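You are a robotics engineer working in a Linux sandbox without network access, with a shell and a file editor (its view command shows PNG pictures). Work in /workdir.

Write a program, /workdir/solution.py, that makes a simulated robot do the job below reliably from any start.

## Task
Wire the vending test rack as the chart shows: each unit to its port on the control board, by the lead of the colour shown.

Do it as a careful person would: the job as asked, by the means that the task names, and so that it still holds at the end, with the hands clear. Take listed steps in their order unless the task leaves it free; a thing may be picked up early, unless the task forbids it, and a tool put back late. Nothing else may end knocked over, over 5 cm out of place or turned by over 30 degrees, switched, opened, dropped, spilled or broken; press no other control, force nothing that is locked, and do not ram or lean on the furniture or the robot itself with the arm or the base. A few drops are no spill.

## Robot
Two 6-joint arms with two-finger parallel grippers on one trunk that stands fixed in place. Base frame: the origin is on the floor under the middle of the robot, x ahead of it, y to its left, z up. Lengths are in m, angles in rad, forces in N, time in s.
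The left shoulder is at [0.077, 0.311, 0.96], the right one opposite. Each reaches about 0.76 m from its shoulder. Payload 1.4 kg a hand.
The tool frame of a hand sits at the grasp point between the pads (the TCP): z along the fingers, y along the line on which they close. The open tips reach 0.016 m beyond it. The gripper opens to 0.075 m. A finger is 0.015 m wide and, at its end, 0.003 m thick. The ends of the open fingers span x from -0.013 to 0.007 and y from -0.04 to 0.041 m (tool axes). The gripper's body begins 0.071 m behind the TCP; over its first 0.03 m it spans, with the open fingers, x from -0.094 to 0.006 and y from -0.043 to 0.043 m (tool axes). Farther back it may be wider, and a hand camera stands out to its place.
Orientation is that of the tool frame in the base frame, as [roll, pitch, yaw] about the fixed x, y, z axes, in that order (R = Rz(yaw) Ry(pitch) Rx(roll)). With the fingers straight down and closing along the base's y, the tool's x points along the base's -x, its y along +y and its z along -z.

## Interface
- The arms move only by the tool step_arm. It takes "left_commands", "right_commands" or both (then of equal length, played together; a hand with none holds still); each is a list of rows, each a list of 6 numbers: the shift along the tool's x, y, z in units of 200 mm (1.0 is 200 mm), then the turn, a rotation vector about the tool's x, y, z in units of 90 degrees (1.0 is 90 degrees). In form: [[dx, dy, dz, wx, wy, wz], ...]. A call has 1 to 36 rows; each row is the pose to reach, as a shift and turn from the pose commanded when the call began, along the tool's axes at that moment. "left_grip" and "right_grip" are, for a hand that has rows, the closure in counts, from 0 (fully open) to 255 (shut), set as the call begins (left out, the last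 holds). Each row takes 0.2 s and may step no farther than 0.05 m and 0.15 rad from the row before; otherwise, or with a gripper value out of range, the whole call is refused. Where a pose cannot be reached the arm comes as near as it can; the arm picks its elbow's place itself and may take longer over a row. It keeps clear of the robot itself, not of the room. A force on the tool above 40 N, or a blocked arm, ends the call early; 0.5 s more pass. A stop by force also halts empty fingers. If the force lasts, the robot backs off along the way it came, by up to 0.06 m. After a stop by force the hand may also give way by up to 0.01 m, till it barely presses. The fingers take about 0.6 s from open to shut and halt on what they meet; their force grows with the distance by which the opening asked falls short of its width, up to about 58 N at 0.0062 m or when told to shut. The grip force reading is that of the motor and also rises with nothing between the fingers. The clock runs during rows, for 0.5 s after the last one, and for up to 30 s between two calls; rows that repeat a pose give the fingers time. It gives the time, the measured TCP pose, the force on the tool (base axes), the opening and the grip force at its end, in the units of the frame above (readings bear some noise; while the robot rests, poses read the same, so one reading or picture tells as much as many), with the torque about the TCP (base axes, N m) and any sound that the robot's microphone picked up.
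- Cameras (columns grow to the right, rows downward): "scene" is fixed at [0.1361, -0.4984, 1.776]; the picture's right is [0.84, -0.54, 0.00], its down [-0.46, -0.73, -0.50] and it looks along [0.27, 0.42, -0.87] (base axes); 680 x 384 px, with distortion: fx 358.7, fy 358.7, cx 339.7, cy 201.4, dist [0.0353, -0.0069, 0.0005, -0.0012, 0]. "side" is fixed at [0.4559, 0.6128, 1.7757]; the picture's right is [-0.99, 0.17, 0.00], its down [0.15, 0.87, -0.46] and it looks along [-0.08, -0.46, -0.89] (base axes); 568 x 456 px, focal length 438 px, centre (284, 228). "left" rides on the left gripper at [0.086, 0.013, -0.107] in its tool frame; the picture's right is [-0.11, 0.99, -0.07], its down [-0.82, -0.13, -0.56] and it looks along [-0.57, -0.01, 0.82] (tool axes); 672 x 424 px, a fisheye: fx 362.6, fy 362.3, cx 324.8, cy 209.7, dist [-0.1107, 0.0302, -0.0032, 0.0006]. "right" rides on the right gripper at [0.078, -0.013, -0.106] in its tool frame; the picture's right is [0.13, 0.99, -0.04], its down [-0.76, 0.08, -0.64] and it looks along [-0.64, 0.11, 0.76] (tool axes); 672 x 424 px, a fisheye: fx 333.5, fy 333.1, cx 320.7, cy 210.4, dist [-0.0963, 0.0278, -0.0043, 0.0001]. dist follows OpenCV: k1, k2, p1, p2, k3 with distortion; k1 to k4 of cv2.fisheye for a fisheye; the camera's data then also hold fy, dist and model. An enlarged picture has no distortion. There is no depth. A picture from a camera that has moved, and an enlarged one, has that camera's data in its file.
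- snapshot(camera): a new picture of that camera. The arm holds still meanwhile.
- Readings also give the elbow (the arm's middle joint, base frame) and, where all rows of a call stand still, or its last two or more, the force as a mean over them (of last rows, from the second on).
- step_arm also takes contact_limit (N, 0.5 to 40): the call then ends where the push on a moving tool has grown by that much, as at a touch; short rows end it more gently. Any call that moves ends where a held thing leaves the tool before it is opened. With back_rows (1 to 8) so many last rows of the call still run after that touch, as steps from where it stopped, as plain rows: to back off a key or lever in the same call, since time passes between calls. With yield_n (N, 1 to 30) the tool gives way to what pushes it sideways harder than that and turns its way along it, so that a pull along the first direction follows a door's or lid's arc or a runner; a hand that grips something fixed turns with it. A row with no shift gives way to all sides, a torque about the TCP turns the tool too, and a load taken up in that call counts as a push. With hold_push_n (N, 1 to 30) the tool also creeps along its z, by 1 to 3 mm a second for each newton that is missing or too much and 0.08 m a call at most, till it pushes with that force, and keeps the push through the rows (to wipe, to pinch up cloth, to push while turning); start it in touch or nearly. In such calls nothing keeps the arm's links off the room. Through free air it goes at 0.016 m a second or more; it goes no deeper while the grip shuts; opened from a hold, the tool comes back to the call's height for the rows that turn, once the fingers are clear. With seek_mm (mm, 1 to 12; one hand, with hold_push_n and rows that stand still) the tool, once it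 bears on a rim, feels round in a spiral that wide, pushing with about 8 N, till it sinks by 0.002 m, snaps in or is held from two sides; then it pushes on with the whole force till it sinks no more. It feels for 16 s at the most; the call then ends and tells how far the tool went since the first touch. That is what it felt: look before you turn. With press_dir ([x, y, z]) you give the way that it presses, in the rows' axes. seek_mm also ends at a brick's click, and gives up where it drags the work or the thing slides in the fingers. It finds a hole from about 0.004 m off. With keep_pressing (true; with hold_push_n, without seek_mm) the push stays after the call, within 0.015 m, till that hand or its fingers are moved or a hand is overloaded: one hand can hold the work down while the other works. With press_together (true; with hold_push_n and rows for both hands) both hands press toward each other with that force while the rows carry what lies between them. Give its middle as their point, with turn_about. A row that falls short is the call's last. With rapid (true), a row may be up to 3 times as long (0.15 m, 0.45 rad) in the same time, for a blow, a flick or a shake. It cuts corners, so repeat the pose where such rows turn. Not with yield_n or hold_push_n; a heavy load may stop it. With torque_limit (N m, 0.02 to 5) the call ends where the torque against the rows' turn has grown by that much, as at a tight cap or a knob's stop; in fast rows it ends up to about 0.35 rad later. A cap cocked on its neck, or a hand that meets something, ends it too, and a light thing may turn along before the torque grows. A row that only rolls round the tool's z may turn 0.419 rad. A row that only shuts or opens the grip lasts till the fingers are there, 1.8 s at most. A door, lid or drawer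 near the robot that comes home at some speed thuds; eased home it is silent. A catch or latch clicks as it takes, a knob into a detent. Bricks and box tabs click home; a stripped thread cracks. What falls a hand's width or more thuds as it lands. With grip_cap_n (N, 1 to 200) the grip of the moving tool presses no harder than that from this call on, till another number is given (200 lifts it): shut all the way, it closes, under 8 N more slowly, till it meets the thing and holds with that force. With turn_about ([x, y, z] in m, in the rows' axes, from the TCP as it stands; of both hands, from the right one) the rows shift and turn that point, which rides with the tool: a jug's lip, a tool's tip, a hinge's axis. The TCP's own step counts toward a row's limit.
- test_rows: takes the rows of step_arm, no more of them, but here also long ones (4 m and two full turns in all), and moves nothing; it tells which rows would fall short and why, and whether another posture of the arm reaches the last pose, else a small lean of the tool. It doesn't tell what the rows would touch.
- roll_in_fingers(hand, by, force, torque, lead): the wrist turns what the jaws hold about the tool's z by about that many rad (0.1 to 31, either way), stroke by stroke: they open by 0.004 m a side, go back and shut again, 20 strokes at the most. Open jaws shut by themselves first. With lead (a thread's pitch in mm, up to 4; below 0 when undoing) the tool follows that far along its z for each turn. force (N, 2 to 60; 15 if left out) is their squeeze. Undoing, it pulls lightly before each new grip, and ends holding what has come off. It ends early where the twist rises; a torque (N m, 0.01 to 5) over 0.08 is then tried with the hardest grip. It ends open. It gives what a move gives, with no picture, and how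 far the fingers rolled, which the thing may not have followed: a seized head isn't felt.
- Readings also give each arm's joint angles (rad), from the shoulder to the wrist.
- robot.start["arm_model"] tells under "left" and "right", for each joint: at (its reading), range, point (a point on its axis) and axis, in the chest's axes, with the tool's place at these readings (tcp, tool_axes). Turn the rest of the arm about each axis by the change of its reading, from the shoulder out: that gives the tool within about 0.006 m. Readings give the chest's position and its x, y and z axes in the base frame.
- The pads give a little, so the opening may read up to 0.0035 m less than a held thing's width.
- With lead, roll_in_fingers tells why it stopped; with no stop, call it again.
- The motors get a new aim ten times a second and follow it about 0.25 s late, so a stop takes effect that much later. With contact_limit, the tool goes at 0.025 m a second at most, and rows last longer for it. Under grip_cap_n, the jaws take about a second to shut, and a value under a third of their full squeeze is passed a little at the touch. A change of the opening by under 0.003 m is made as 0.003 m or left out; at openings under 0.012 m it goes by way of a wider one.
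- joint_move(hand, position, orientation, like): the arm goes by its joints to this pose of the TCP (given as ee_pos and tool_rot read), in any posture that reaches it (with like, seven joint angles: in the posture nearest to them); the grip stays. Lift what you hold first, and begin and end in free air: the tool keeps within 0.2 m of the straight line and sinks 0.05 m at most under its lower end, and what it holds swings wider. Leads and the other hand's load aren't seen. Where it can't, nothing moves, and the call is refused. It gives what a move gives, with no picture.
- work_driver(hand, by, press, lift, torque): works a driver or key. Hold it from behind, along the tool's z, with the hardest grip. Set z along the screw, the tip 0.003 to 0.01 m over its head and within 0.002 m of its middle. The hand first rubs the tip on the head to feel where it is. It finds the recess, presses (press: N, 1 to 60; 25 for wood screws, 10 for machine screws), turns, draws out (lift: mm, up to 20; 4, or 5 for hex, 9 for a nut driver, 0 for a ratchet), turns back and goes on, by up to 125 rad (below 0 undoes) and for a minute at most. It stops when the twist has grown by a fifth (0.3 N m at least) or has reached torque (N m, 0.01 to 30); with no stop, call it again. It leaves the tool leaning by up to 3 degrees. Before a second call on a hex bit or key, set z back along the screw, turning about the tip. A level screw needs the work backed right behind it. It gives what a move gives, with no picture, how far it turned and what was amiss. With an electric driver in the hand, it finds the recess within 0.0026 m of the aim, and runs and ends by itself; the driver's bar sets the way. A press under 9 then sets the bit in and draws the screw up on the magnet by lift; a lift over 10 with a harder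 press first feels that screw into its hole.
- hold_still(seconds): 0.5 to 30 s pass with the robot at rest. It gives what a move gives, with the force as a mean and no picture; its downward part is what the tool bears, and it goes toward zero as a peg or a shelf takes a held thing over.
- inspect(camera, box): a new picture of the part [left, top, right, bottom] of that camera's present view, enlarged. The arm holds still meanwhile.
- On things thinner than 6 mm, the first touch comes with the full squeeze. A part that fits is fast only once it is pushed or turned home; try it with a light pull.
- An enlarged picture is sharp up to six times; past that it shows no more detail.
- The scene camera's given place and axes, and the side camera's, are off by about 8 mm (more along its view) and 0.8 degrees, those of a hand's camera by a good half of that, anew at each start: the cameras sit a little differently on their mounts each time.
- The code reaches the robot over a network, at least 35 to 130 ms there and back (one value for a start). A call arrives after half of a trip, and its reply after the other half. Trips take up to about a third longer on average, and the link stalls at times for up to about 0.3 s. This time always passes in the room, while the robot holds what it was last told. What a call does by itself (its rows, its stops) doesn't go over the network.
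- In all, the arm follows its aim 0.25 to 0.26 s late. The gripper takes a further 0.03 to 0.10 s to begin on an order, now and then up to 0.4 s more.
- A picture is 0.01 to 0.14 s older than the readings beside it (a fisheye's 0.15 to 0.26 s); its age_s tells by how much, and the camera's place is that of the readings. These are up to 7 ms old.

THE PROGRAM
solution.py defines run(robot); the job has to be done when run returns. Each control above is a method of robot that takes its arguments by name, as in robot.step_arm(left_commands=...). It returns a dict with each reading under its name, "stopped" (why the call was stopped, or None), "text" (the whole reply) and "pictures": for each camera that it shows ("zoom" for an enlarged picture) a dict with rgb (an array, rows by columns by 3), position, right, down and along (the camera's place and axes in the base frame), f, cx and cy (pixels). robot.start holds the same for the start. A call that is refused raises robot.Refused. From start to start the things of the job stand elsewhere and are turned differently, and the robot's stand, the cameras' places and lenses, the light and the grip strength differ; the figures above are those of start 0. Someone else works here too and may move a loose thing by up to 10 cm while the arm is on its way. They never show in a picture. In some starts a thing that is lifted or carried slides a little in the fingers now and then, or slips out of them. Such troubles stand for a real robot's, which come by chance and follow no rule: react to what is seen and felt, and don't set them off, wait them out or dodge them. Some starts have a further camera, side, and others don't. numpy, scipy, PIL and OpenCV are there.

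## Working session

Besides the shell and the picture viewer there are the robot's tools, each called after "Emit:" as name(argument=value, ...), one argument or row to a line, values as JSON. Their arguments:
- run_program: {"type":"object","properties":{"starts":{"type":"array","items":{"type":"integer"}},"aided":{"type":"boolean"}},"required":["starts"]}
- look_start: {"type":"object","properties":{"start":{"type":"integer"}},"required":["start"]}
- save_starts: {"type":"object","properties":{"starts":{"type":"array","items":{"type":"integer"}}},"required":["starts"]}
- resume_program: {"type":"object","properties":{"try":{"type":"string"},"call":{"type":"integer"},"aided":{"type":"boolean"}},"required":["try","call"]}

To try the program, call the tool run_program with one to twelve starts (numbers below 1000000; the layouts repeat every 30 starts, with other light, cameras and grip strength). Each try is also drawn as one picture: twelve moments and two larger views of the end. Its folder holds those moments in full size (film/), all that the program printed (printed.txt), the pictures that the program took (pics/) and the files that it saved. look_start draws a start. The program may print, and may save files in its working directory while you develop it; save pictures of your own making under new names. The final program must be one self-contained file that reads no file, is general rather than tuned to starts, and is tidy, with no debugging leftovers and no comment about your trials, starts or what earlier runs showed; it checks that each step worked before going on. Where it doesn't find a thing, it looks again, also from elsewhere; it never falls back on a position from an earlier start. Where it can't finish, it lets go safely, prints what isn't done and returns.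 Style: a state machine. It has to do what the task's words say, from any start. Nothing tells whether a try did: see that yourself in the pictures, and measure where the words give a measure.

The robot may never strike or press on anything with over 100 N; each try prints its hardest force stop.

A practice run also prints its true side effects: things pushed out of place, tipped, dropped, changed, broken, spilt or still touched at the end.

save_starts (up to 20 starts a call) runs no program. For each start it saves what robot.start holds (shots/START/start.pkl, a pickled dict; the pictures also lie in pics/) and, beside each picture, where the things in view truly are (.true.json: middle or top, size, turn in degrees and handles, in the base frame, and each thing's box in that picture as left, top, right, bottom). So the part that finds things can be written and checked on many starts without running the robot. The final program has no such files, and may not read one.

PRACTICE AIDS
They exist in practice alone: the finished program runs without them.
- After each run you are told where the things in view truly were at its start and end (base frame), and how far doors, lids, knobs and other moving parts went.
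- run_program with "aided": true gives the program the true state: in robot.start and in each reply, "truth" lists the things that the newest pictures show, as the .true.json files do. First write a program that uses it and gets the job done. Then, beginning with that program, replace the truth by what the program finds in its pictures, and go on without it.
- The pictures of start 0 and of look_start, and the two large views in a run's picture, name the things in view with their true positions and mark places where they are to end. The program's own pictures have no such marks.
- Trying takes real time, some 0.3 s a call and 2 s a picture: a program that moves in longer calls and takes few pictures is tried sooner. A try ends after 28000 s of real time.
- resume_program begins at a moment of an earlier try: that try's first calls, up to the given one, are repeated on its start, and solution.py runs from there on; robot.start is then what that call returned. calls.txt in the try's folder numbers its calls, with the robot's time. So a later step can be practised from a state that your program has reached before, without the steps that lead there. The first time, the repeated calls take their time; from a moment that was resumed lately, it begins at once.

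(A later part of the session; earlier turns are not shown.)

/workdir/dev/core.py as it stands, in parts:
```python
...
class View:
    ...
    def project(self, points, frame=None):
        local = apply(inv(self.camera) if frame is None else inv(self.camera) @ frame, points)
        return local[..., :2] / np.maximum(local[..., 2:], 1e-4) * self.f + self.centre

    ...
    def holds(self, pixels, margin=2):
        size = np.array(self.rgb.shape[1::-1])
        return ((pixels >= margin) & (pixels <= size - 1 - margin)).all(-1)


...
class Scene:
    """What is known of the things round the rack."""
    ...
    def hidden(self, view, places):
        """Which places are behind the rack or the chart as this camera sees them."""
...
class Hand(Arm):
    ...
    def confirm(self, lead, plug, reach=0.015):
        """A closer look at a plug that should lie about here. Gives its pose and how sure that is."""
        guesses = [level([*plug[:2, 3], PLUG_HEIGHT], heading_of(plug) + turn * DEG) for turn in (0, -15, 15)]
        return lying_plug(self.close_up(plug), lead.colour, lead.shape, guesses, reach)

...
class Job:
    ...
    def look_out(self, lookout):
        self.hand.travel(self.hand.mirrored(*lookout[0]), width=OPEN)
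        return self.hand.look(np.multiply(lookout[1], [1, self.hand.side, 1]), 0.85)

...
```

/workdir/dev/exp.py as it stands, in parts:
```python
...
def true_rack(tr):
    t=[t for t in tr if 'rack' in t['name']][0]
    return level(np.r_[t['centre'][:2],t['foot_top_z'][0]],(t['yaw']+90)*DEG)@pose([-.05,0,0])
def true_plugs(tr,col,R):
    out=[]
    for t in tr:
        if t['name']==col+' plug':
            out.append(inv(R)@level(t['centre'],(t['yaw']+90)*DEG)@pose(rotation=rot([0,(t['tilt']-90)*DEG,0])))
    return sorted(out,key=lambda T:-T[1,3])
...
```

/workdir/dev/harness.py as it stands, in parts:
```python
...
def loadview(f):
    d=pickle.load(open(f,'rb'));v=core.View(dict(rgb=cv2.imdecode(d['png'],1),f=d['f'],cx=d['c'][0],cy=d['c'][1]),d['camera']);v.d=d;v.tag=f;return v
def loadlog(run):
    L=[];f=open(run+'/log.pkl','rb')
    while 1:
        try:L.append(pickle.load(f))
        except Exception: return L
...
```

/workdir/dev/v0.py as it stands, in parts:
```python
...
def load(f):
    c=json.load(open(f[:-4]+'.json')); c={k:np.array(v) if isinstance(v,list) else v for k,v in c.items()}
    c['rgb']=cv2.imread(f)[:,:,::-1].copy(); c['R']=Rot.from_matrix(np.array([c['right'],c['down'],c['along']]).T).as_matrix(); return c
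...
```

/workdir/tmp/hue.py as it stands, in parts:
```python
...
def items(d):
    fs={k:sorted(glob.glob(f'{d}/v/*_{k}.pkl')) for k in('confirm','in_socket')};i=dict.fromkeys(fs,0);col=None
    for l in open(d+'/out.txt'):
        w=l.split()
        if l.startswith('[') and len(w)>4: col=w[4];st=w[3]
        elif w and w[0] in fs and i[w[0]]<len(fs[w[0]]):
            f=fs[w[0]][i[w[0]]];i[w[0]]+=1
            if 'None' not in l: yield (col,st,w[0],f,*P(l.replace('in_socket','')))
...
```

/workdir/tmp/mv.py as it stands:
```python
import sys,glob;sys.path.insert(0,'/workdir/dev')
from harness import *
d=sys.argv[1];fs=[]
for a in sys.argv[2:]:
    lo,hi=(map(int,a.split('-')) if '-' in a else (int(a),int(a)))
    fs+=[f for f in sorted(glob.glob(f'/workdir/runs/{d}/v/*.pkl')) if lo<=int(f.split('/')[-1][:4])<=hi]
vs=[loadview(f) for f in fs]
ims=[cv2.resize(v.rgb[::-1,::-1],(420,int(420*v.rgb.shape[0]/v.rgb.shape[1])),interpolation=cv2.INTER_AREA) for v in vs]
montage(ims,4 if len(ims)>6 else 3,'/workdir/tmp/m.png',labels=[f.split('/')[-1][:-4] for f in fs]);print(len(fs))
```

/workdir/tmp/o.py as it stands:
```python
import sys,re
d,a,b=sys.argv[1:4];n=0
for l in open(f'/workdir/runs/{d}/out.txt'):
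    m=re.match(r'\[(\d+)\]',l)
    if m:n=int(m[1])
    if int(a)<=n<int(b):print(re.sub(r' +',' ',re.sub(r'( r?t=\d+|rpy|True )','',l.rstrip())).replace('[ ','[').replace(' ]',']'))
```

View /workdir/tmp/m.png

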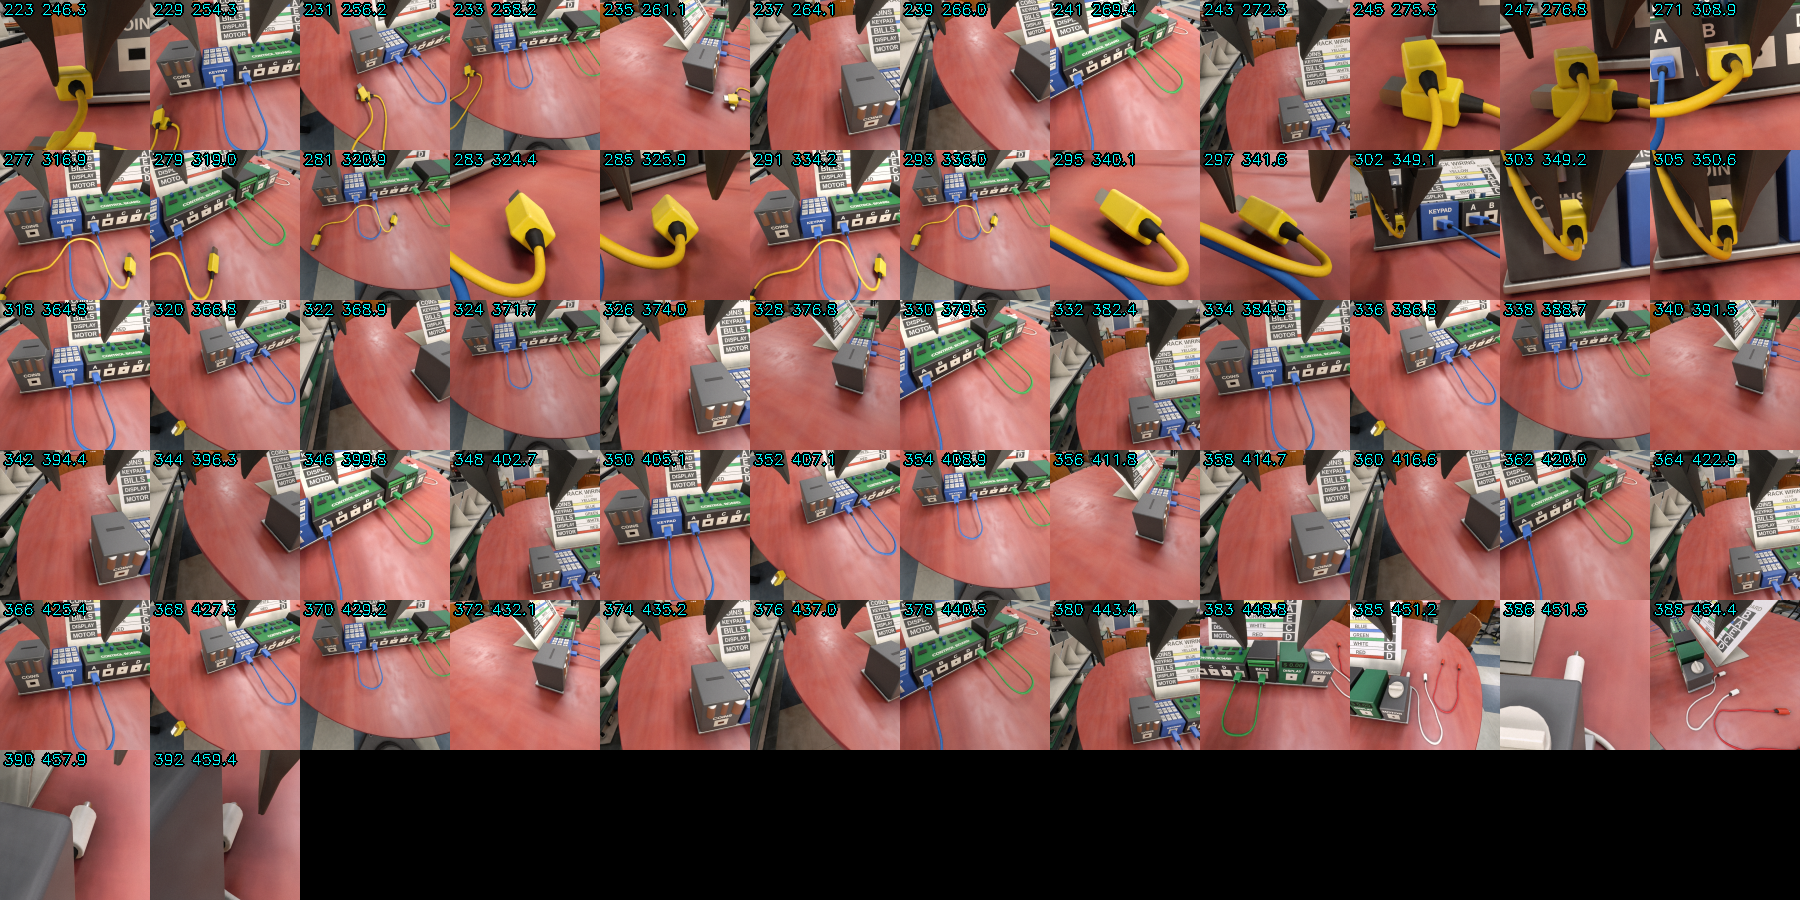

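```bash
cd /workdir && python3 tmp/o.py 074_start112 213 420 | cut -c1-230 | grep -v "sight_rack\|settle True" | head -90
```

```text
[213] LOCATE yellow E
 confirm ([140.3 -250.3 5.3] [3.4 1.5 -35.1], 0.43)
 confirm ([171. 308.5 7.3] [0.4 1.8 -15.3], 0.43)
 confirm ([173.3 319.8 8.] [0.4 0.6 24.8], 0.56)
 confirm ([-9. 194.7 7.5] [-2. -3.7 112.7], 0.38)
 confirm ([206.7 255.7 4.3] [-1.6 2.1 -86.1], 0.38)
 confirm ([-14.7 132. 10.6] [4.4 14.7 178.9], 0.41)
 confirm ([171.5 321.1 4.4] [-1.1 1.1 24.3], 0.66)
 confirm ([201.8 257.2 3.6] [-0.6 1.1 23.9], 0.61)
[231] PLAN yellow E ([173.6 316.9 7.] [0. 0. 25.], [203.9 253.4 7.] [0. 0. 25.])
 plan_grasp None
 plan_grasp None
 plan_grasp (twist -2.4] [-13. 0. -35.] hold [-10.3 0. 11.] [180. 40. 180.] open 0.040 plug [171.5 321.1 4.4] [-1.1 1.1 24.3], [-70. 315. 7.] [0. 0. 14.3])
[231] PICK yellow None
 confirm ([170. 318.9 2.6] [-0.4 0.1 24.9], 0.42)
 settle [1.2 0.7 0.3]
 confirm ([169.1 318.5 1.8] [-0. 0.5 24.4], 0.65)
 settle [2.6 0.5 5.7]
[239] HOIST yellow None
 pull [131. 409. 451.]
[255] LAND yellow None
[257] CARRY yellow None
 measure_hold w 0.0171 [-16.2 -0.4 12.5] [179.8 39.8 -179.9]
[260] LAY_DOWN yellow None
[263] CHOOSE_LEAD yellow None ([-65.6 314.4 8.] [0. -5. 16.], [-70.6 276.1 7.] [0. 0. 44.])
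[263] LOCATE yellow None
 confirm ([-67. 316.9 8.4] [0.3 4.2 15.7], 0.60)
 confirm ([-14.5 130.4 5.2] [-1.1 1.5 169.8], 0.46)
 confirm ([-74. 280.6 4.7] [2.8 -3.5 -128.2], 0.41)
 confirm ([-13. 121.1 12.] [3.6 -2.4 103.1], 0.41)
 confirm ([-72.4 279.4 7.] [0. 0. 50.1], 0.00)
 confirm ([-8.3 95.7 4.8] [-4.1 -1.8 139.8], 0.32)
 confirm ([147. -248.2 7.1] [0.3 -1.9 -22.9], 0.32)
 confirm ([5.8 -360.4 8.] [5.9 0.7 -159.5], -0.53)
 confirm ([209.7 -444. 6.3] [0.2 -0.8 -179.9], 0.51)
 confirm ([-8.9 195.2 6.] [-4.5 -1.1 113.3], 0.35)
 confirm ([-9.6 128.8 3.1] [8.3 -2.4 171.2], 0.43)
[290] PLAN yellow None ([-65.6 314.4 8.] [0. -5. 16.], [-70.6 276.1 7.] [0. 0. 44.])
 plan_grasp (twist [0. 0. 0.] hold [-10.3 0. 11.] [180. 40. 180.] open 0.040 plug [-67. 316.9 8.4] [0.3 4.2 15.7], [-70. 67. 7.] [0. 0. 0.])
[290] PICK yellow None
 confirm ([-66.8 316.8 8.5] [0. 0. 15.7], 0.00)
[292] WITHDRAW yellow None
[294] CHOOSE_LEAD yellow None ([-65.6 314.4 8.] [0. -5. 16.], [-70.6 276.1 7.] [0. 0. 44.])
[294] LOCATE yellow None
 confirm ([-66.9 317.4 8.5] [0.4 4.2 15.8], 0.59)
 confirm ([-16.5 132.3 7.6] [12.6 6.3 175.4], 0.42)
 confirm ([-72.5 279.4 5.9] [-1.1 -2.4 -121.2], 0.39)
 confirm ([-13.2 161.9 11.1] [-0.1 11.2 -96.1], 0.43)
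 confirm ([-14. 119.3 11.5] [-4. -3.2 104.7], 0.44)
 confirm ([-10.6 100.1 6.9] [2.4 13.8 -87.2], 0.26)
 confirm ([57.6 331.6 6.3] [-4.4 -0.8 154.6], 0.32)
 confirm ([208. -442.8 8.] [-1.9 -3.5 -176.2], 0.51)
 confirm ([-6.6 83.2 12.2] [0.1 15.2 -128.8], 0.32)
 confirm ([-10.4 196.1 8.8] [4.5 1.4 117.7], 0.30)
 confirm ([-10.6 132.1 6.7] [-6.6 2.3 174.8], 0.32)
 confirm ([160.4 181.7 7.6] [18.4 17.9 -77.6], 0.29)
[322] PLAN yellow None ([-65.6 314.4 8.] [0. -5. 16.], [-70.6 276.1 7.] [0. 0. 44.])
 plan_grasp (twist [-13. 0. 0.] hold [-8. 0. 12.6] [180. 30. 180.] open 0.040 plug [-66.9 317.4 8.5] [0.4 4.2 15.8], [-70. 67. 7.] [0. 0. 0.])
[322] PICK yellow None
 confirm ([-66.5 317.6 8.4] [0. 0. 15.8], 0.00)
 settle [1.3 -0.1 -0.4]
 confirm ([-66.7 315.9 7.2] [0. 0. 15.8], 0.00)
 settle [1. -0.6 1.3]
[329] HOIST yellow None
 pull [-14. 410. 459.]
[346] LAND yellow None
[348] CARRY yellow None
 measure_hold w 0.0171 [-5.9 -0.6 10.8] [179.2 29.5 179.6]
[351] LAY_DOWN yellow None
[354] CHOOSE_LEAD yellow None ([-98.1 304.7 7.] [0. 0. -166.], [-67.6 64.9 13.] [0. 18. 63.])
[354] LOCATE yellow None
 confirm ([204.6 -449. 7.] [-4.1 -5.2 -175.2], 0.38)
 confirm ([-11.2 86.4 8.1] [-4.2 13.1 -149.7], 0.37)
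 confirm ([6. -360.6 8.1] [3.3 2.1 -158.1], 0.59)
[361] PLAN yellow None ([-98.1 304.7 7.] [0. 0. -166.], [-67.6 64.9 13.] [0. 18. 63.])
 plan_grasp (twist [0. 0. 0.] hold [-10.3 0. 11.] [180. 40. 180.] open 0.040 plug [-68. 64.9 11.6] [90.2 -11.9 -26.4], [-13. 67. 45.] [0. 0. 0.])
[361] PICK yellow B
 confirm ([-68.1 66.9 13.5] [90.1 -16.6 -26.7], 0.49)
 settle [2.3 -1.3 5.7]
 confirm ([-68.9 66.4 13.6] [90.1 -18.5 -26.5], 0.66)
 settle [0.3 1.4 0.5]
[368] CARRY yellow B
 measure_hold False w 0.013 [-10.3 0. 11.] [180. 40. 180.]
[372] ALIGN yellow B
 measure_hold False w 0.013 [-10.3 0. 11.] [180. 40. 180.]
[373] RECOVER yellow B
 pull [-87. -42. 48.]
[381] LAY_DOWN yellow None
[384] CHOOSE_LEAD yellow None ([-105.6 217.2 7.] [0. 0. -153.], [-79.2 -56.8 15.] [0. 22. 74.])
[384] LOCATE yellow None
```

```bash
cd /workdir && python3 tmp/mv.py 074_start112 228-330 && sed -n 440,640p dev/core.py
```

```text
48


class Shape:
    """A kind of plug. Its frame is in the middle of the body, with x toward the nose."""

    def __init__(self, is_round, width, nose, body):
        self.is_round, self.width, self.nose, self.body = is_round, width, nose, body
        self.boot = rings((-0.013, 0.0042), (-0.0235, 0.0027))
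        self.tip = np.array([BODY_HALF + nose, 0, 0])


CABLE_ROOT = rings((-0.0235, CABLE_RADIUS))
FLAT = Shape(False, 0.018, 0.012, rounded_box([BODY_HALF, 0.009, 0.007], 0.002))
ROUND = Shape(True, 0.014, 0.0095, rings((-0.013, 0.006), (-0.012, 0.007), (0.012, 0.007), (0.013, 0.006)))


def outline(view, vertices, frame, count):
    """Evenly spaced points of a convex part that lie on its outline: in its frame, in the picture, and normals."""
    pixels = view.project(vertices, frame)
    hull = cv2.convexHull(pixels.astype(np.float32), returnPoints=False)[:, 0]
    hull = np.r_[hull, hull[0]]
    sides = np.diff(pixels[hull], axis=0)
    lengths = np.r_[0, np.cumsum(norm(sides))]
    places = (np.arange(count) + 0.5) / count * lengths[-1]
    points = np.stack([np.interp(places, lengths, column) for column in vertices[hull].T], 1)
    along = unit(sides[np.clip(np.searchsorted(lengths, places) - 1, 0, len(sides) - 1)])
    return points, view.project(points, frame), along[:, ::-1] * [1, -1]


def beyond(pixels, rim, normals):
    """How far pixels lie outside an outline (below zero: inside)."""
    return (pixels @ normals.T - (rim * normals).sum(1)).max(-1)


def tint(rgb, colour):
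    """A measure that rises by about one from the table to a lead of this colour."""
    r, g, b = np.moveaxis(np.log(rgb + 12), -1, 0)
    if colour == "yellow":
        return 3.5 * np.clip(g - b - np.maximum(1.5 * (r - g), 2 * (g - r) - 0.15), -0.05, 0.5) + 0.3 * r
    if colour == "blue":
        return 3 * np.clip(np.minimum(g - r + 0.5 * (b - g), 2 * (b - g)), -0.1, 0.5)
    if colour == "green":
        return 2.5 * np.clip(g - np.maximum(r, 2 * b - g), -0.1, 0.6)
    if colour == "red":
        return 2.5 * (r - g)
    if colour == "table":
        return np.clip(r - (g + b) / 2, 0.05, 0.3)
    if colour == "white":
        return 2.5 * np.minimum(np.minimum(r, g), b)
    return -1.5 * np.maximum(np.maximum(r, g), b)


def plug_outline(view, shape, plug):
    """The visible outline of body and boot: model points, pixels, normals, and which belong to the boot."""
    body, boot = outline(view, shape.body, plug, 64), outline(view, shape.boot, plug, 28)
    points, pixels, normals = outline(view, CABLE_ROOT, plug, 20)
    from_behind = apply(inv(plug), view.camera[:3, 3])[0] < -BODY_HALF
    scale = view.scale(plug[:3, 3])
    noseward = unit(body[1].mean(0) - boot[1].mean(0))
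    visible = np.r_[(beyond(body[1], *boot[1:]) > 0.0003 * scale) | ~from_behind,
                    ((beyond(boot[1], *body[1:]) > 0.0003 * scale) | from_behind)
                    & ((boot[2] @ noseward > -0.75) | ~from_behind),
                    (normals @ noseward > 0.3) & from_behind]
    on_boot = np.arange(len(visible)) >= len(body[0])
    root = points, pixels, -normals
    return [np.concatenate(parts)[visible] for parts in zip(body, boot, root)] + [on_boot[visible]]


def match_plug(view, colour, shape, guesses, reach, boot_share=0.35):
    """Slides each guess over the picture, up to reach either way. Gives the best score (0 to 1) and its pose."""
    scale = view.scale(guesses[0][:3, 3])
    images = view.tint(colour, 0.0005 * scale), view.tint("black", 0.0005 * scale)
    steps = np.arange(-reach, reach + 1e-6, 0.0015)
    shifts = np.stack(np.meshgrid(steps, steps), -1).reshape(-1, 1, 2) * scale
    best = (-np.inf, guesses[0])
    for guess in guesses:
        _, pixels, normals, on_boot = plug_outline(view, shape, guess)
        score = 0
        for image, part, weight in zip(images, (~on_boot, on_boot), (1 - boot_share, boot_share)):
            inner, outer = (sample(image, (pixels + side * scale * normals)[part][::2] + shifts)
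                            for side in (-0.0016, 0.0016))
            score = score + weight * np.clip(inner - outer, -0.3, 1).sum(1) / max(inner.shape[1], 7)
        if score.max() > best[0]:
            ray = view.rays(view.project(guess[:3, 3]) + shifts[np.argmax(score), 0])
            best = (score.max(), pose(view.camera[:3, 3] + ray * view.f / scale, guess[:3, :3]))
    return best


def fit_plug(view, colour, shape, plug, expected, spread, spans=(0.002, 0.0015, 0.001, 0.0006, 0.0005)):
    """Fits the outline to the picture's edges, starting from plug and held to the expected pose within spread
    (in its own axes). Gives the pose and the share of the outline that lies on edges."""
    scale = view.scale(plug[:3, 3])
    for span in spans:
        points, pixels, normals, on_boot = plug_outline(view, shape, plug)
        reach, blur = max(1.5, span * scale), max(0.7, 0.00015 * scale)
        offsets, heights = np.where(on_boot, find_steps(view.tint("black"), pixels, normals, reach, blur),
                                    find_steps(view.tint(colour), pixels, normals, reach, blur))
        if span < 0.001:
            offsets, heights = find_steps(view.rgb / 60, pixels, normals, reach, blur)
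        found = pixels + offsets[:, None] * normals
        use = view.holds(pixels) & (heights > 0.12)

        def residuals(step):
            return ((view.project(points[use], nudged(plug, step)) - found[use]) * normals[use]).sum(1)

        def priors(step):
            return np.r_[difference(np.eye(4), inv(expected) @ nudged(plug, step))] / spread

        step, errors = robust_fit(residuals, priors, 6, reach / 2.5)
        plug = nudged(plug, step)
    return plug, (1 - ramp(np.abs(errors) / max(0.8, 0.0002 * scale), 0.5, 1.5)).sum() / len(points)


def held_plug(view, colour, shape, expected):
    """A plug in the fingers, seen from behind: first its rear, then its pitch about the rear by the far edges."""
    starts = [match_plug(view, colour, shape, [expected], 0.009, boot_share)[1] for boot_share in (0.35, 0.8)]
    plug, _ = max((fit_plug(view, colour, shape, start, expected, np.r_[0.01, 0.004, 0.01, 0.03, 0.04, 0.02])
                   for start in starts), key=lambda fit: fit[1])
    fits = []
    for pitch in np.arange(-18, 19, 2) * DEG:
        start = plug @ pose(-BODY_HALF * AHEAD, rot(LEFT * pitch)) @ pose(BODY_HALF * AHEAD)
        fit, support = fit_plug(view, colour, shape, start, start, np.r_[0.01, 0.002, 0.004, 0.03, 0.03, 0.01],
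                                (0.0007, 0.0005, 0.0003))
        fits.append((support - 0.35 * abs(pitch), fit))
    return max(fits, key=lambda fit: fit[0])[::-1]


def filling(view, colour, shape, plug):
    """The share of the body's outline that is filled with this colour."""
    _, rim, _ = outline(view, shape.body, plug, 20)
    inside, around = (rim.mean(0) + (rim - rim.mean(0)) * np.reshape(sizes, (-1, 1, 1))
                      for sizes in ([0.2, 0.45, 0.7], [1.5, 1.8]))
    r, g, b = np.moveaxis(sample(view.rgb, inside) + 12, -1, 0)
    if colour in HUES:
        right_hue = np.abs(wrap(np.arctan2(g - b, g - r) - HUES[colour])) < 28 * DEG
    else:
        right_hue = np.hypot(g - b, g - r) < 0.28 * g
    image = view.tint(colour)
    filled = right_hue & (sample(image, inside) > np.percentile(sample(image, around), 35) + 0.2)
    beside_boot = beyond(inside, *outline(view, shape.boot, plug, 12)[1:]) > 0
    return np.average(filled, weights=beside_boot + 0.2)


def ridge(view, colour, places, across):
    """How far a cable of this colour stands out at these places from what lies to both sides of it."""
    left, middle, right = (sample(view.tint(colour), view.project(places + side * across))
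                           for side in (0.005, 0, -0.005))
    return (middle - np.maximum(left, right)) * view.holds(view.project(places))


def tail(view, colour, plug):
    """How clearly (0 to 1) a cable leaves the rear of a level plug, straight or bent."""
    lengths, bends = np.meshgrid(np.arange(0.004, 0.019, 0.002), np.arange(-80, 81, 10))
    places = apply(plug, np.stack([-0.0235 - lengths, bends * lengths ** 2 / 2, -5 * lengths ** 2], -1))
    return ramp(ridge(view, colour, places, plug[:3, 1]), 0.05, 0.4).mean(1).max()


def lying_plug(view, colour, shape, guesses, reach):
    """The plug that lies near one of these level poses (flat, nose down or on edge), and how sure that is (0 to 1)."""
    score, guess = match_plug(view, colour, shape, guesses, reach)
    if score < 0.3 or filling(view, colour, shape, guess) < 0.55:
        return guess, 0.0
    reverse = guess @ pose(rotation=rot(UP * np.pi))
    if tail(view, colour, reverse) > 0.25 + 2 * tail(view, colour, guess):
        guess = match_plug(view, colour, shape, [reverse], 0.009)[1]
    fits = []
    for tilt, rise, rarity in ATTITUDES[:3 - shape.is_round]:
        starts = [guess @ pose(rotation=rot(UP * turn * DEG) @ rot(tilt)) for turn in range(-16, 17, 8)]
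        plug = match_plug(view, colour, shape, starts, 0.0045)[1]
        plug[:3, 3] = view.at_height(view.project(plug[:3, 3]), PLUG_HEIGHT + rise)
        plug, support = fit_plug(view, colour, shape, plug, plug, np.r_[0.005, 0.005, 0.005, 0.15, 0.1, 0.3])
        score = min(match_plug(view, colour, shape, [plug], 0)[0], 2 * filling(view, colour, shape, plug) - 0.9)
        fits.append((support - rarity, plug, min(score, support + 0.15)))
    return max(fits, key=lambda fit: fit[0])[1:]


def find_plugs(view, colour, shape, scene):
    """The plugs of one colour that lie on the table, the surest first, each with how sure it is."""
    grid = np.moveaxis(np.mgrid[-0.35:0.5:0.002, -0.8:0.8:0.002, 0.009:1:1][..., 0], 0, -1)
    pixels = view.project(grid)
    plan = sample(view.tint(colour, 1.0), pixels)
    blobs = cv2.GaussianBlur(cv2.morphologyEx(plan, cv2.MORPH_TOPHAT, np.ones((23, 23))), (0, 0), 2.5)
    peaks = (blobs == cv2.dilate(blobs, np.ones((9, 9)))) & (blobs > 0.35) & view.holds(pixels, 8)
    places = grid[peaks][np.argsort(-blobs[peaks])]
    found = [lying_plug(view, colour, shape, [level(place, turn * DEG) for turn in range(0, 360, 20)], 0.006)
             for place in places[scene.on_bare_table(places) & ~scene.hidden(view, places)][:14] - 0.002 * UP]
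    return distinct([(plug, sureness) for plug, sureness in found if sureness > LIKELY])


def distinct(found):
    kept = []
    for plug, sureness in sorted(found, key=lambda item: -item[1]):
        if all(norm(plug[:3, 3] - other[:3, 3]) > 0.018 for other, _ in kept):
            kept.append((plug, sureness))
    return kept


def trace_cable(views, colour, plug, scene):
    """Points along the cable that leaves a lying plug, 5 mm apart, as far as these views show it. They may cross
    the table's rim, but not follow it."""
    paths = apply(plug, [[[-0.027, 0, 0]]]) * [1, 1, 0] + CABLE_RADIUS * UP
```

View /workdir/tmp/m.png

```text
read_image /workdir/tmp/m.png failed: ret.returncode=1, ret.stderr=b'convert: the picture is 1680x5040 pixels; each side may be at most 4096\n'
```

```bash
cd /workdir && cat tmp/mv.py; python3 tmp/mv.py 074_start112 228-236 266-270 291-293 323-327 356-366; sed -n 425,440p dev/core.py
```

```text
import sys,glob;sys.path.insert(0,'/workdir/dev')
from harness import *
d=sys.argv[1];fs=[]
for a in sys.argv[2:]:
    lo,hi=(map(int,a.split('-')) if '-' in a else (int(a),int(a)))
    fs+=[f for f in sorted(glob.glob(f'/workdir/runs/{d}/v/*.pkl')) if lo<=int(f.split('/')[-1][:4])<=hi]
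vs=[loadview(f) for f in fs]
ims=[cv2.resize(v.rgb[::-1,::-1],(420,int(420*v.rgb.shape[0]/v.rgb.shape[1])),interpolation=cv2.INTER_AREA) for v in vs]
montage(ims,4 if len(ims)>6 else 3,'/workdir/tmp/m.png',labels=[f.split('/')[-1][:-4] for f in fs]);print(len(fs))
19
CABLE_RADIUS = 0.002
ATTITUDES = ((0 * UP, 0, 0), (16 * DEG * LEFT, 0.003, 0.06), (90 * DEG * AHEAD, 0.002, 0.12))
LIKELY, SURE = 0.35, 0.56
HUES = {"yellow": 105 * DEG, "green": 38 * DEG, "blue": -60 * DEG, "red": 182 * DEG}


def rings(*sections):
    turns = np.linspace(0, 2 * np.pi, 36, endpoint=False)
    return np.array([[x, radius * np.cos(turn), radius * np.sin(turn)] for x, radius in sections for turn in turns])


def rounded_box(half, radius):
    bulges = unit(np.array([way for way in itertools.product((0, 1, 2), repeat=3) if 2 in way], float))
    signs = np.array(list(itertools.product((-1, 1), repeat=3)))
    return (signs[:, None] * (np.array(half) - radius + radius * bulges)).reshape(-1, 3)
```

View /workdir/tmp/m.png

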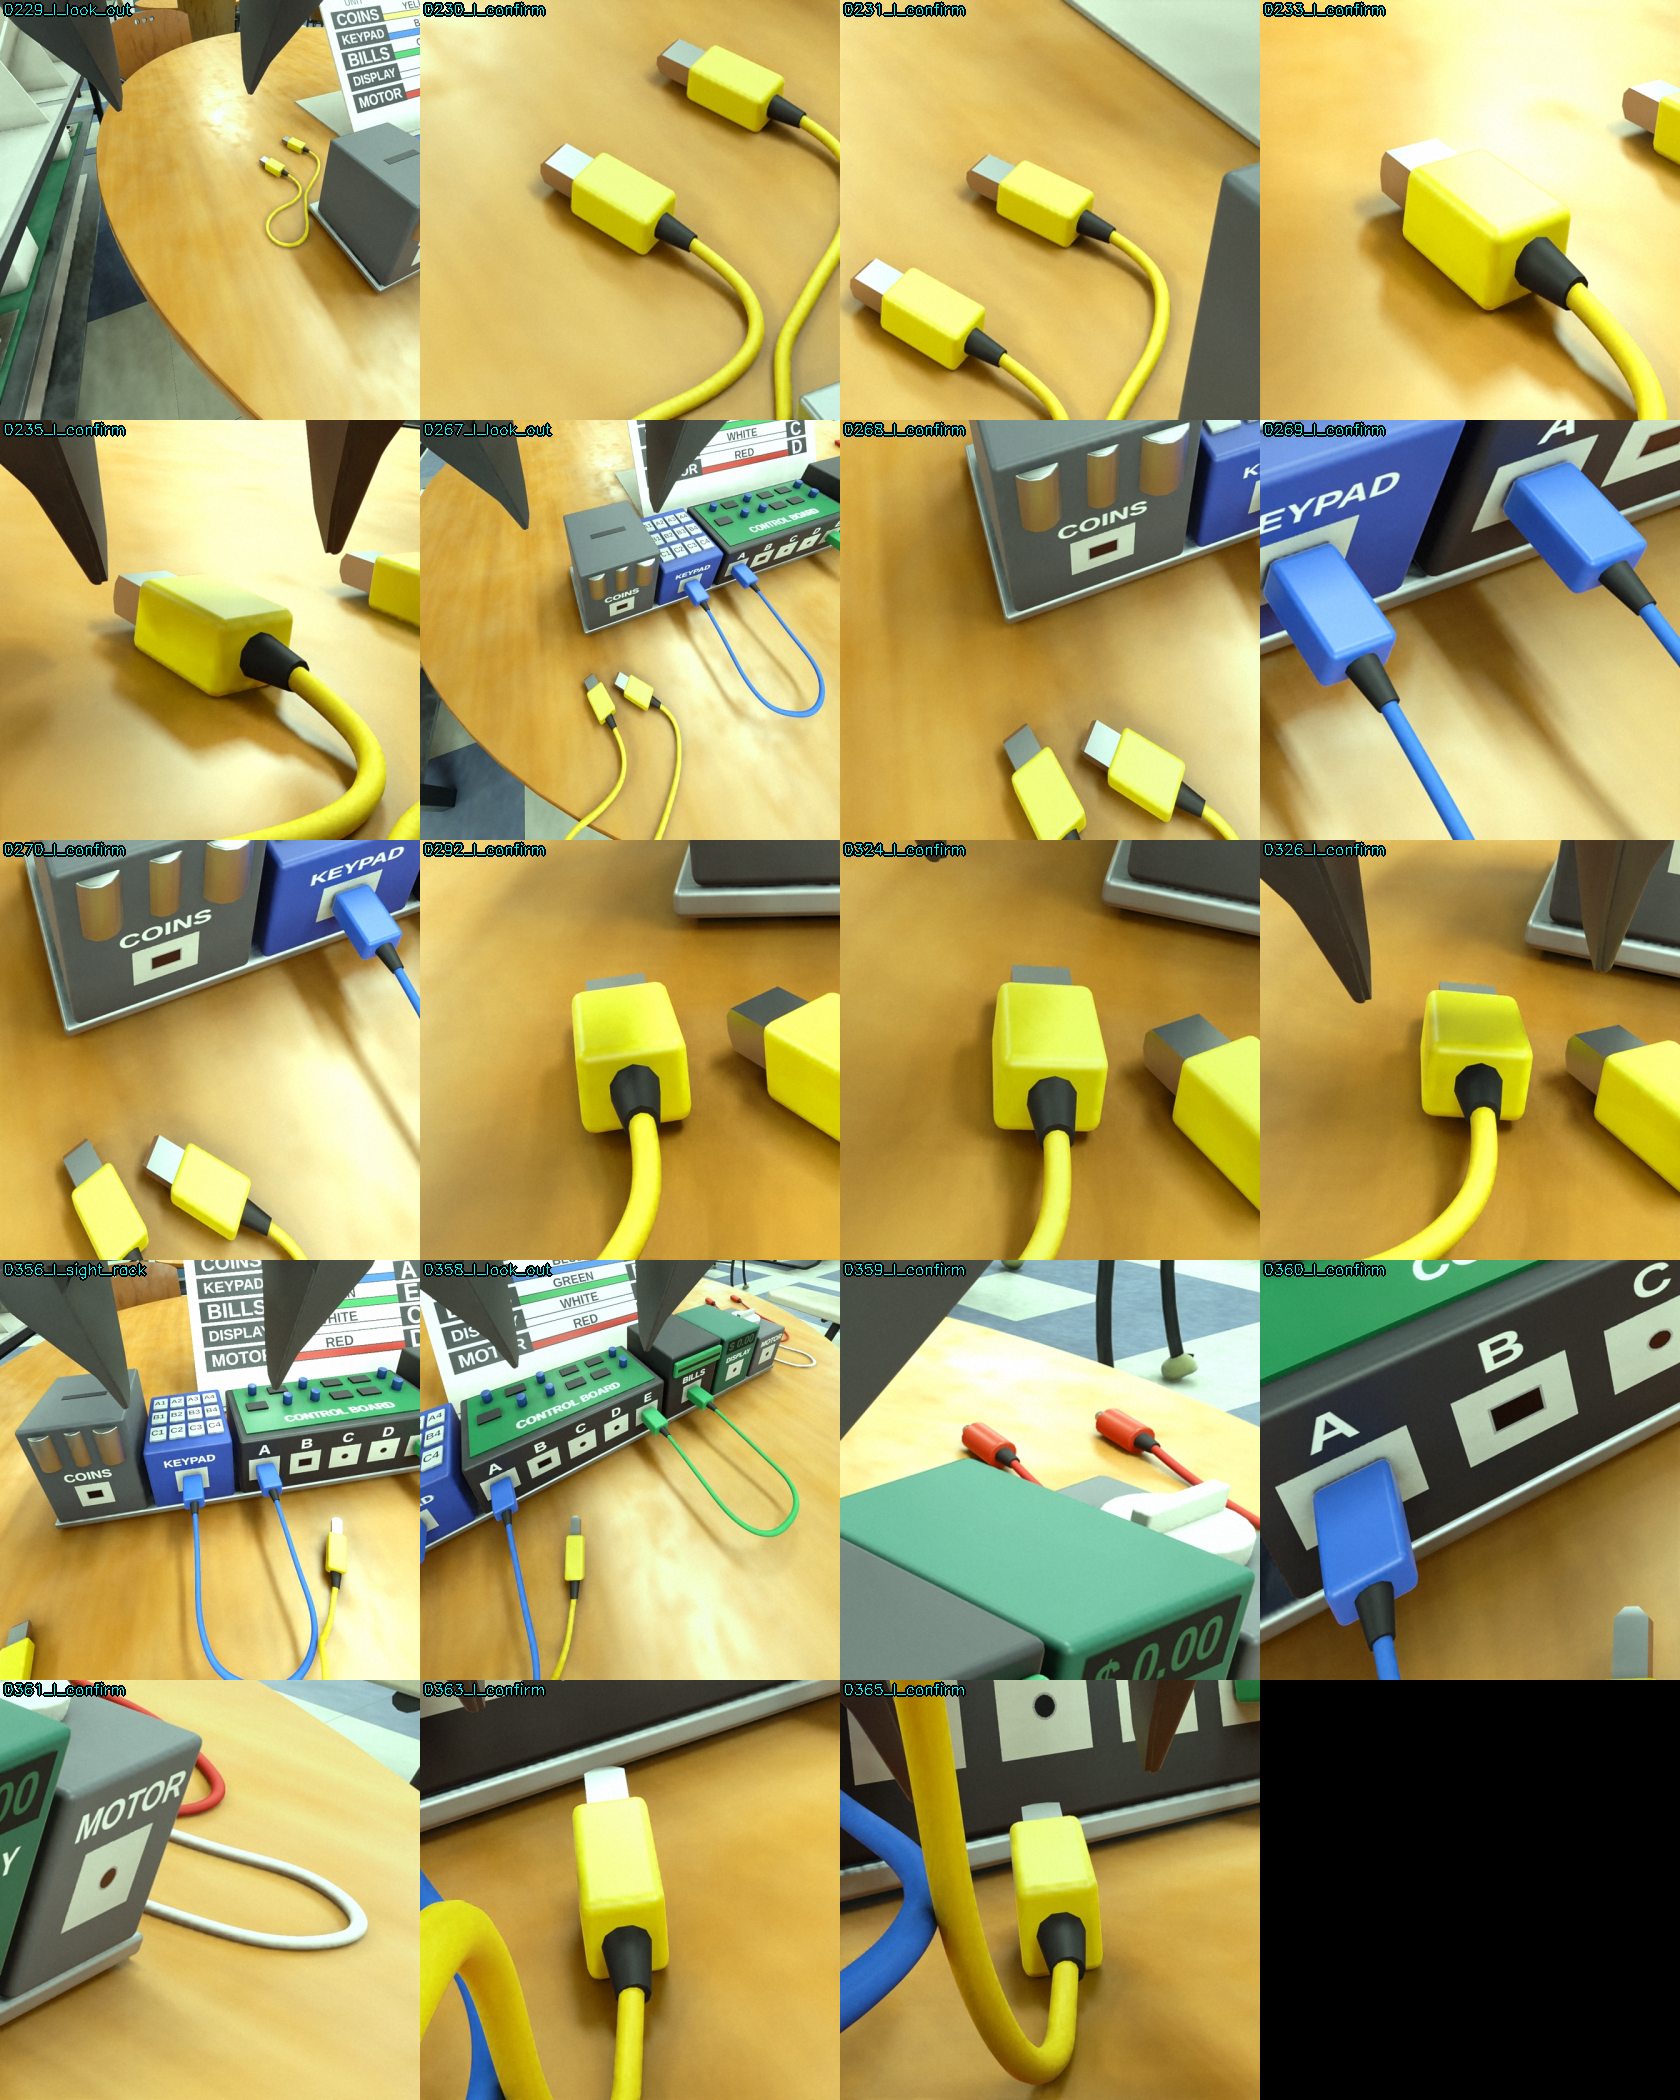

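```bash
cd /workdir; cat tmp/pk.py; cat tmp/land.py; cat dev/harness.py; ls tmp/*.py | tr '\n' ' '; nproc; du -sh runs; df -h . | tail -1
```

```text
import sys,glob;sys.path.insert(0,'/workdir/dev')
from harness import *
from core import *
import old_core
from exp import true_rack,true_plugs
from multiprocessing import Pool
def one(d):
    out=[];L=loadlog(d);rack=None;byn={}
    for n,name,k,o,_ in L:
        for u in o.get('truth') or []:
            if 'rack' in u['name']:rack=u
        byn[n]=rack
    V=sorted(glob.glob(d+'/v/*.pkl'))
    for s in sorted(glob.glob(d+'/st/*.pkl')):
        job,name=pickle.load(open(s,'rb'));n=int(s[-8:-4])
        if name!='plan':continue
        vs=[f for f in V if int(f.split('/')[-1][:4])>n][:2]
        if not all('confirm' in f for f in vs):continue
        vs=[loadview(f) for f in vs];c=job.lead.colour;sh=job.lead.shape
        P0=min(job.scene.loose[c],key=lambda p:norm((p-vs[0].d['tool'])[:2,3]))
        if not vs[0].d['truth'] or not byn[n]:continue
        Ts=true_plugs(vs[0].d['truth'],c,true_rack([byn[n]]))
        if not Ts:continue
        T=min(Ts,key=lambda p:norm((p-P0)[:2,3]));r=[]
        for m in(old_core,core):
            P=P0
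            for v,reach in zip(vs,(.015,.006)):
                Q,su=m.lying_plug(v,c,sh,[level([*P[:2,3],.007],heading_of(P)+t*DEG) for t in(0,-15,15)],reach)
                if su>LIKELY:P=Q
                r.append([su,-np.arcsin(Q[2,0])/DEG,wrap(2*(heading_of(Q)-heading_of(T)))/2/DEG,*(apply(inv(T),Q[:3,3])*1e3)])
        out.append((s[14:-4],c,abs(np.arcsin(T[2,0]))/DEG,T[2,3],np.array(r)))
    return out
if __name__=='__main__':
    R=sum(Pool(2).map(one,sorted(sum([glob.glob(f'/workdir/runs/{a}*') for a in sys.argv[1:]],[]))),[]);pickle.dump(R,open('/workdir/tmp/pk.pkl','wb'))
    A=np.array([r[4] for r in R if r[2]<3]);print(len(R),len(A));print(np.median(A,0));print(np.percentile(abs(A),90,axis=0))
    for s,c,p,z,r in R:
        if p>5 or abs(r[2:,1]).max()>7 or (abs(r[2:,2])>6).any() or (r[:2,0]-r[2:,0]).max()>.15:print(s,c,'%.0f z%.0f'%(p,z*1e3),' | '.join('%.2f %.0f %.0f'%tuple(x[:3]) for x in r))
import re,glob,sys,numpy as np
rows=[]
for d in sorted(glob.glob('/workdir/runs/0[4-9]*')):
    if d.split('/')[-1][:3] not in sys.argv[1:]: continue
    try: L=open(d+'/out.txt').readlines()
    except: continue
    land=None;thud=''
    for i,l in enumerate(L):
        g=re.match(r' +plan_grasp \(twist .*?rpy\[(.*?)\] hold .*?rpy\[(.*?)\]',l)
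        if g and not land: grasp=(round(float(g[1].split()[2])),round(float(g[2].split()[1])))
        if 'thud' in l and land: thud+=state[0]
        m=re.match(r'\[(\d+)\] t=\d+ rt=\d+ (\w+) (\w+) (\w+) ?(.*)',l)
        if not m: continue
        state=m[2]
        if m[2]=='LAND': land=m[4];thud='';n=m[1]
        if m[2] in('PLAN','CHOOSE_LEAD') and land and (m[2]=='PLAN' or '-7' in m[5] and '-73' in m[5]):
            P=[(np.array(a.split(),float),np.array(b.split(),float)) for a,b in re.findall(r'\[([^\]]*)\] rpy\[([^\]]*)\]',m[5])]
            own=0
            if land=='None': P=sorted(P,key=lambda p:min(np.hypot(p[0][0]+70,abs(p[0][1])-y) for y in(245,315)));own=P[0][0][1] if P else 0;P=P[1:]
            else: P=[p for p in P if p[0][2]<35]
            for p in P: rows.append((m[3],land!='None',d.split('/')[-1].replace('_start','/')+'@'+n,p[0][0],p[0][1],p[1][2],grasp,own,thud))
            land=None
print('direct thuds',[(r[2],r[3],r[-1]) for r in rows if r[1] and (r[-1] or not -115<r[3]<-70)])
for r in sorted([r for r in rows if not r[1]],key=lambda r:(r[0],abs(r[7])>280,r[6][1])):print(r[0][0],r[2],'%d,%d,%d'%r[3:6],'g%d,%d'%r[6],'own %d'%r[7],r[8])
import sys,pickle,time,os,json,numpy as np,cv2
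sys.path.insert(0,'/workdir/dev')
import core
np.set_printoptions(precision=4,suppress=True,linewidth=170)
class Proxy:
    def __init__(s,robot,n=0):
        s.r=robot;s.clock=0;s.start=robot.start;s.Refused=robot.Refused;s.n=n;s.truth=robot.start.get('truth');s.log=open('log.pkl','wb');s.last=None;s.rack=([t for t in s.truth or [] if 'rack' in t['name']]+[None])[0]
    def __getattr__(s,name):
        def f(**k):
            t=time.time();o=getattr(s.r,name)(**k);s.n+=1;s.last=o;s.clock=o.get('clock',s.clock)
            if o.get('truth'):
                s.truth=o['truth']
                for u in s.truth:
                    if 'rack' in u['name']: s.rack=u
            pickle.dump((s.n,name,k,{a:b for a,b in o.items() if a!='pictures'},time.time()-t),s.log);s.log.flush()
            return o
        return f
_look=core.Arm.picture
def look(self,*a,**k):
    v=_look(self,*a,**k);os.makedirs('v',exist_ok=True)
    fr=sys._getframe(1)
    while fr.f_code.co_name in('look','close_up'):fr=fr.f_back
    tag=fr.f_code.co_name
    v.tag=f'{self.robot.n:04d}_{self.name[0]}_{tag}'
    pickle.dump(dict(png=cv2.imencode('.png',v.rgb.astype(np.uint8))[1],f=v.f,c=v.centre,camera=v.camera,tool=self.tool,reading=self.reading,mount=self.mount,width=self.width,base=self.base,angles=self.angles,truth=self.robot.last.get('truth')),open(f'v/{v.tag}.pkl','wb'))
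    return v
core.Arm.picture=look
def loadview(f):
    d=pickle.load(open(f,'rb'));v=core.View(dict(rgb=cv2.imdecode(d['png'],1),f=d['f'],cx=d['c'][0],cy=d['c'][1]),d['camera']);v.d=d;v.tag=f;return v
def loadlog(run):
    L=[];f=open(run+'/log.pkl','rb')
    while 1:
        try:L.append(pickle.load(f))
        except Exception: return L
def montage(ims,cols,out,sc=1,labels=None):
    ims=[cv2.resize(np.clip(i,0,255).astype(np.uint8),None,fx=sc,fy=sc,interpolation=cv2.INTER_AREA if sc<1 else cv2.INTER_CUBIC) for i in ims]
    H=max(i.shape[0] for i in ims);W=max(i.shape[1] for i in ims);M=np.zeros((H*((len(ims)+cols-1)//cols),W*cols,3),np.uint8)
    for k,i in enumerate(ims):
        if i.ndim==2:i=np.dstack([i]*3)
        if labels:
            cv2.putText(i,str(labels[k]),(3,14),0,.5,(0,0,0),3);cv2.putText(i,str(labels[k]),(3,14),0,.5,(0,255,255),1)
        M[k//cols*H:k//cols*H+i.shape[0],k%cols*W:k%cols*W+i.shape[1]]=i
    cv2.imwrite(out,M[:,:,::-1])
def show(T): return f"{np.round(T[:3,3]*1000,1)} rpy{np.round(np.degrees(core.Rotation.from_matrix(T[:3,:3]).as_euler('xyz')),1)}"
def crop(v,P,shape,size=330,half=.03,col=(0,255,0),others=()):
    c=v.project(P[:3,3]);k=size/(2*half*v.scale(P[:3,3]))
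    M=np.array([[-k,0,size/2+k*c[0]],[0,-k,size/2+k*c[1]]])
    im=np.clip(cv2.warpAffine(v.rgb,M,(size,size),flags=cv2.INTER_CUBIC),0,255).astype(np.uint8)
    for T,cl in [(P,col)]+list(others):
        for p in core.plug_outline(v,shape,T)[1]:
            q=M@np.r_[p,1];cv2.circle(im,(int(q[0]*16),int(q[1]*16)),12,cl,-1,cv2.LINE_AA,4)
    return im

def save_arms(arms,*extra,name='arms.pkl'):
    robot=arms[0].robot
    for a in arms: a.robot=None
    pickle.dump((arms,robot.n,extra),open(name,'wb'));print('saved at call',robot.n)
    for a in arms: a.robot=robot
def load_arms(robot,run,name='arms.pkl'):
    arms,n,extra=pickle.load(open(f'/workdir/runs/{run}/{name}','rb'));robot=Proxy(robot,n)
    for a in arms: a.robot=robot
    return (robot,arms)+tuple(extra)
tmp/ba.py tmp/ba2.py tmp/bl.py tmp/bt.py tmp/c1.py tmp/c2.py tmp/cc.py tmp/cc2.py tmp/cen.py tmp/cg.py tmp/ch.py tmp/col.py tmp/ct.py tmp/det.py tmp/dg.py tmp/dist.py tmp/ds.py tmp/e.py tmp/e1.py tmp/e2.py tmp/e3.py tmp/e4.py tmp/e5.py tmp/ef.py tmp/err.py tmp/err2.py tmp/ev.py tmp/far.py tmp/feas.py tmp/flip.py tmp/fr.py tmp/ft.py tmp/g1.py tmp/g2.py tmp/g3.py tmp/g4.py tmp/g5.py tmp/g6.py tmp/g7.py tmp/hp.py tmp/hue.py tmp/ins.py tmp/is.py tmp/k.py tmp/k2.py tmp/lag.py tmp/land.py tmp/lay.py tmp/ld.py tmp/lg.py tmp/m.py tmp/mg.py tmp/mh.py tmp/mh2.py tmp/mont.py tmp/mp.py tmp/mv.py tmp/o.py tmp/pf.py tmp/pk.py tmp/pr.py tmp/pr2.py tmp/q.py tmp/q66.py tmp/raw.py tmp/rk.py tmp/seq.py tmp/sn.py tmp/sr.py tmp/sum.py tmp/sw.py tmp/t.py tmp/tc.py tmp/tc2.py tmp/top.py tmp/tp.py tmp/tr.py tmp/tt.py tmp/up.py tmp/vm.py tmp/wd.py 2
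49G	runs
/dev/vda        252G   51G   31G  63% /
```

```bash
cd /workdir && cat > tmp/yc.py <<'E'
# yellow confirm views with truth: colours of plug & table, cached list
import sys,glob;sys.path.insert(0,'/workdir/dev')
from harness import *
from core import *
from exp import true_rack,true_plugs
from multiprocessing import Pool
def one(d):
    out=[]
    if not os.path.exists(d+'/log.pkl'):return out
    L=loadlog(d);rack=None;byn={}
    for n,name,k,o,_ in L:
        for u in o.get('truth') or []:
            if 'rack' in u['name']:rack=u
        byn[n]=rack
    for f in sorted(glob.glob(d+'/v/*confirm.pkl')+glob.glob(d+'/v/*look_out.pkl')):
        n=int(f.split('/')[-1][:4]);dd=pickle.load(open(f,'rb'))
        if not dd['truth'] or not byn.get(n):continue
        Ts=[T for T in true_plugs(dd['truth'],'yellow',true_rack([byn[n]])) if 0<T[2,3]<.02]
        if not Ts:continue
        v=loadview(f)
        Ts=[T for T in Ts if v.holds(v.project(T[:3,3]),v.rgb.shape[0]*(.25 if 'confirm' in f else .05)) and not Scene().hidden(v,T[None,:3,3])[0]]
        if Ts: out.append((f,Ts,np.median(v.rgb[::8,::8].reshape(-1,3),0)))
    return out
if __name__=='__main__':
    ds=[d for d in sorted(glob.glob('/workdir/runs/0[4-9]*')) if d[14:17] in '048 055 056 059 065 066 067 072 074 040 041'.split()]
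    R=sum(Pool(2).map(one,ds,1),[]);pickle.dump(R,open('/workdir/tmp/yc.pkl','wb'));print(len(R))
    T={}
    for f,Ts,c in R:
        if 'confirm' in f:T.setdefault(f.split('/')[3].split('start')[1],[]).append(c)
    for s,c in sorted(((s,np.median(c,0)) for s,c in T.items()),key=lambda x:-(x[1][1]-x[1][2])/(x[1][0]-x[1][2]))[:25]):print(s,c.astype(int),'%.2f'%((c[1]-c[2])/(c[0]-c[2])),end=' | ')
    print(len(T))
E
time python3 tmp/yc.py
```

```text
  File "/workdir/tmp/yc.py", line 30
    for s,c in sorted(((s,np.median(c,0)) for s,c in T.items()),key=lambda x:-(x[1][1]-x[1][2])/(x[1][0]-x[1][2]))[:25]):print(s,c.astype(int),'%.2f'%((c[1]-c[2])/(c[0]-c[2])),end=' | ')
                                                                                                                       ^
SyntaxError: unmatched ')'

real	0m0.019s
user	0m0.019s
sys	0m0.000s
```

```bash
cd /workdir && sed -i 's/\[:25\]):print/[:25]:print/' tmp/yc.py && time python3 tmp/yc.py
```

```text
2467
112 [199 165  84] 0.70 | 36 [141 110  50] 0.66 | 364 [143 110  49] 0.65 | 317 [212 161  72] 0.63 | 355 [171 140  91] 0.62 | 325 [163 126  68] 0.61 | 313 [161 130  84] 0.60 | 310 [155 120  69] 0.60 | 350 [161 104  28] 0.57 | 334 [156 109  48] 0.56 | 1 [210 172 123] 0.56 | 98 [184 136  76] 0.56 | 318 [212 153  81] 0.55 | 358 [141  98  46] 0.55 | 312 [150 110  63] 0.55 | 322 [202 159 108] 0.54 | 323 [203 148  88] 0.52 | 359 [165 142 116] 0.52 | 87 [184 127  66] 0.51 | 81 [191 144  95] 0.51 | 319 [151 102  53] 0.50 | 357 [131  99  68] 0.49 | 329 [150 109  72] 0.48 | 327 [173 113  58] 0.48 | 311 [153 113  77] 0.47 | 86
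real	0m37.538s
user	0m40.847s
sys	0m3.495s
```

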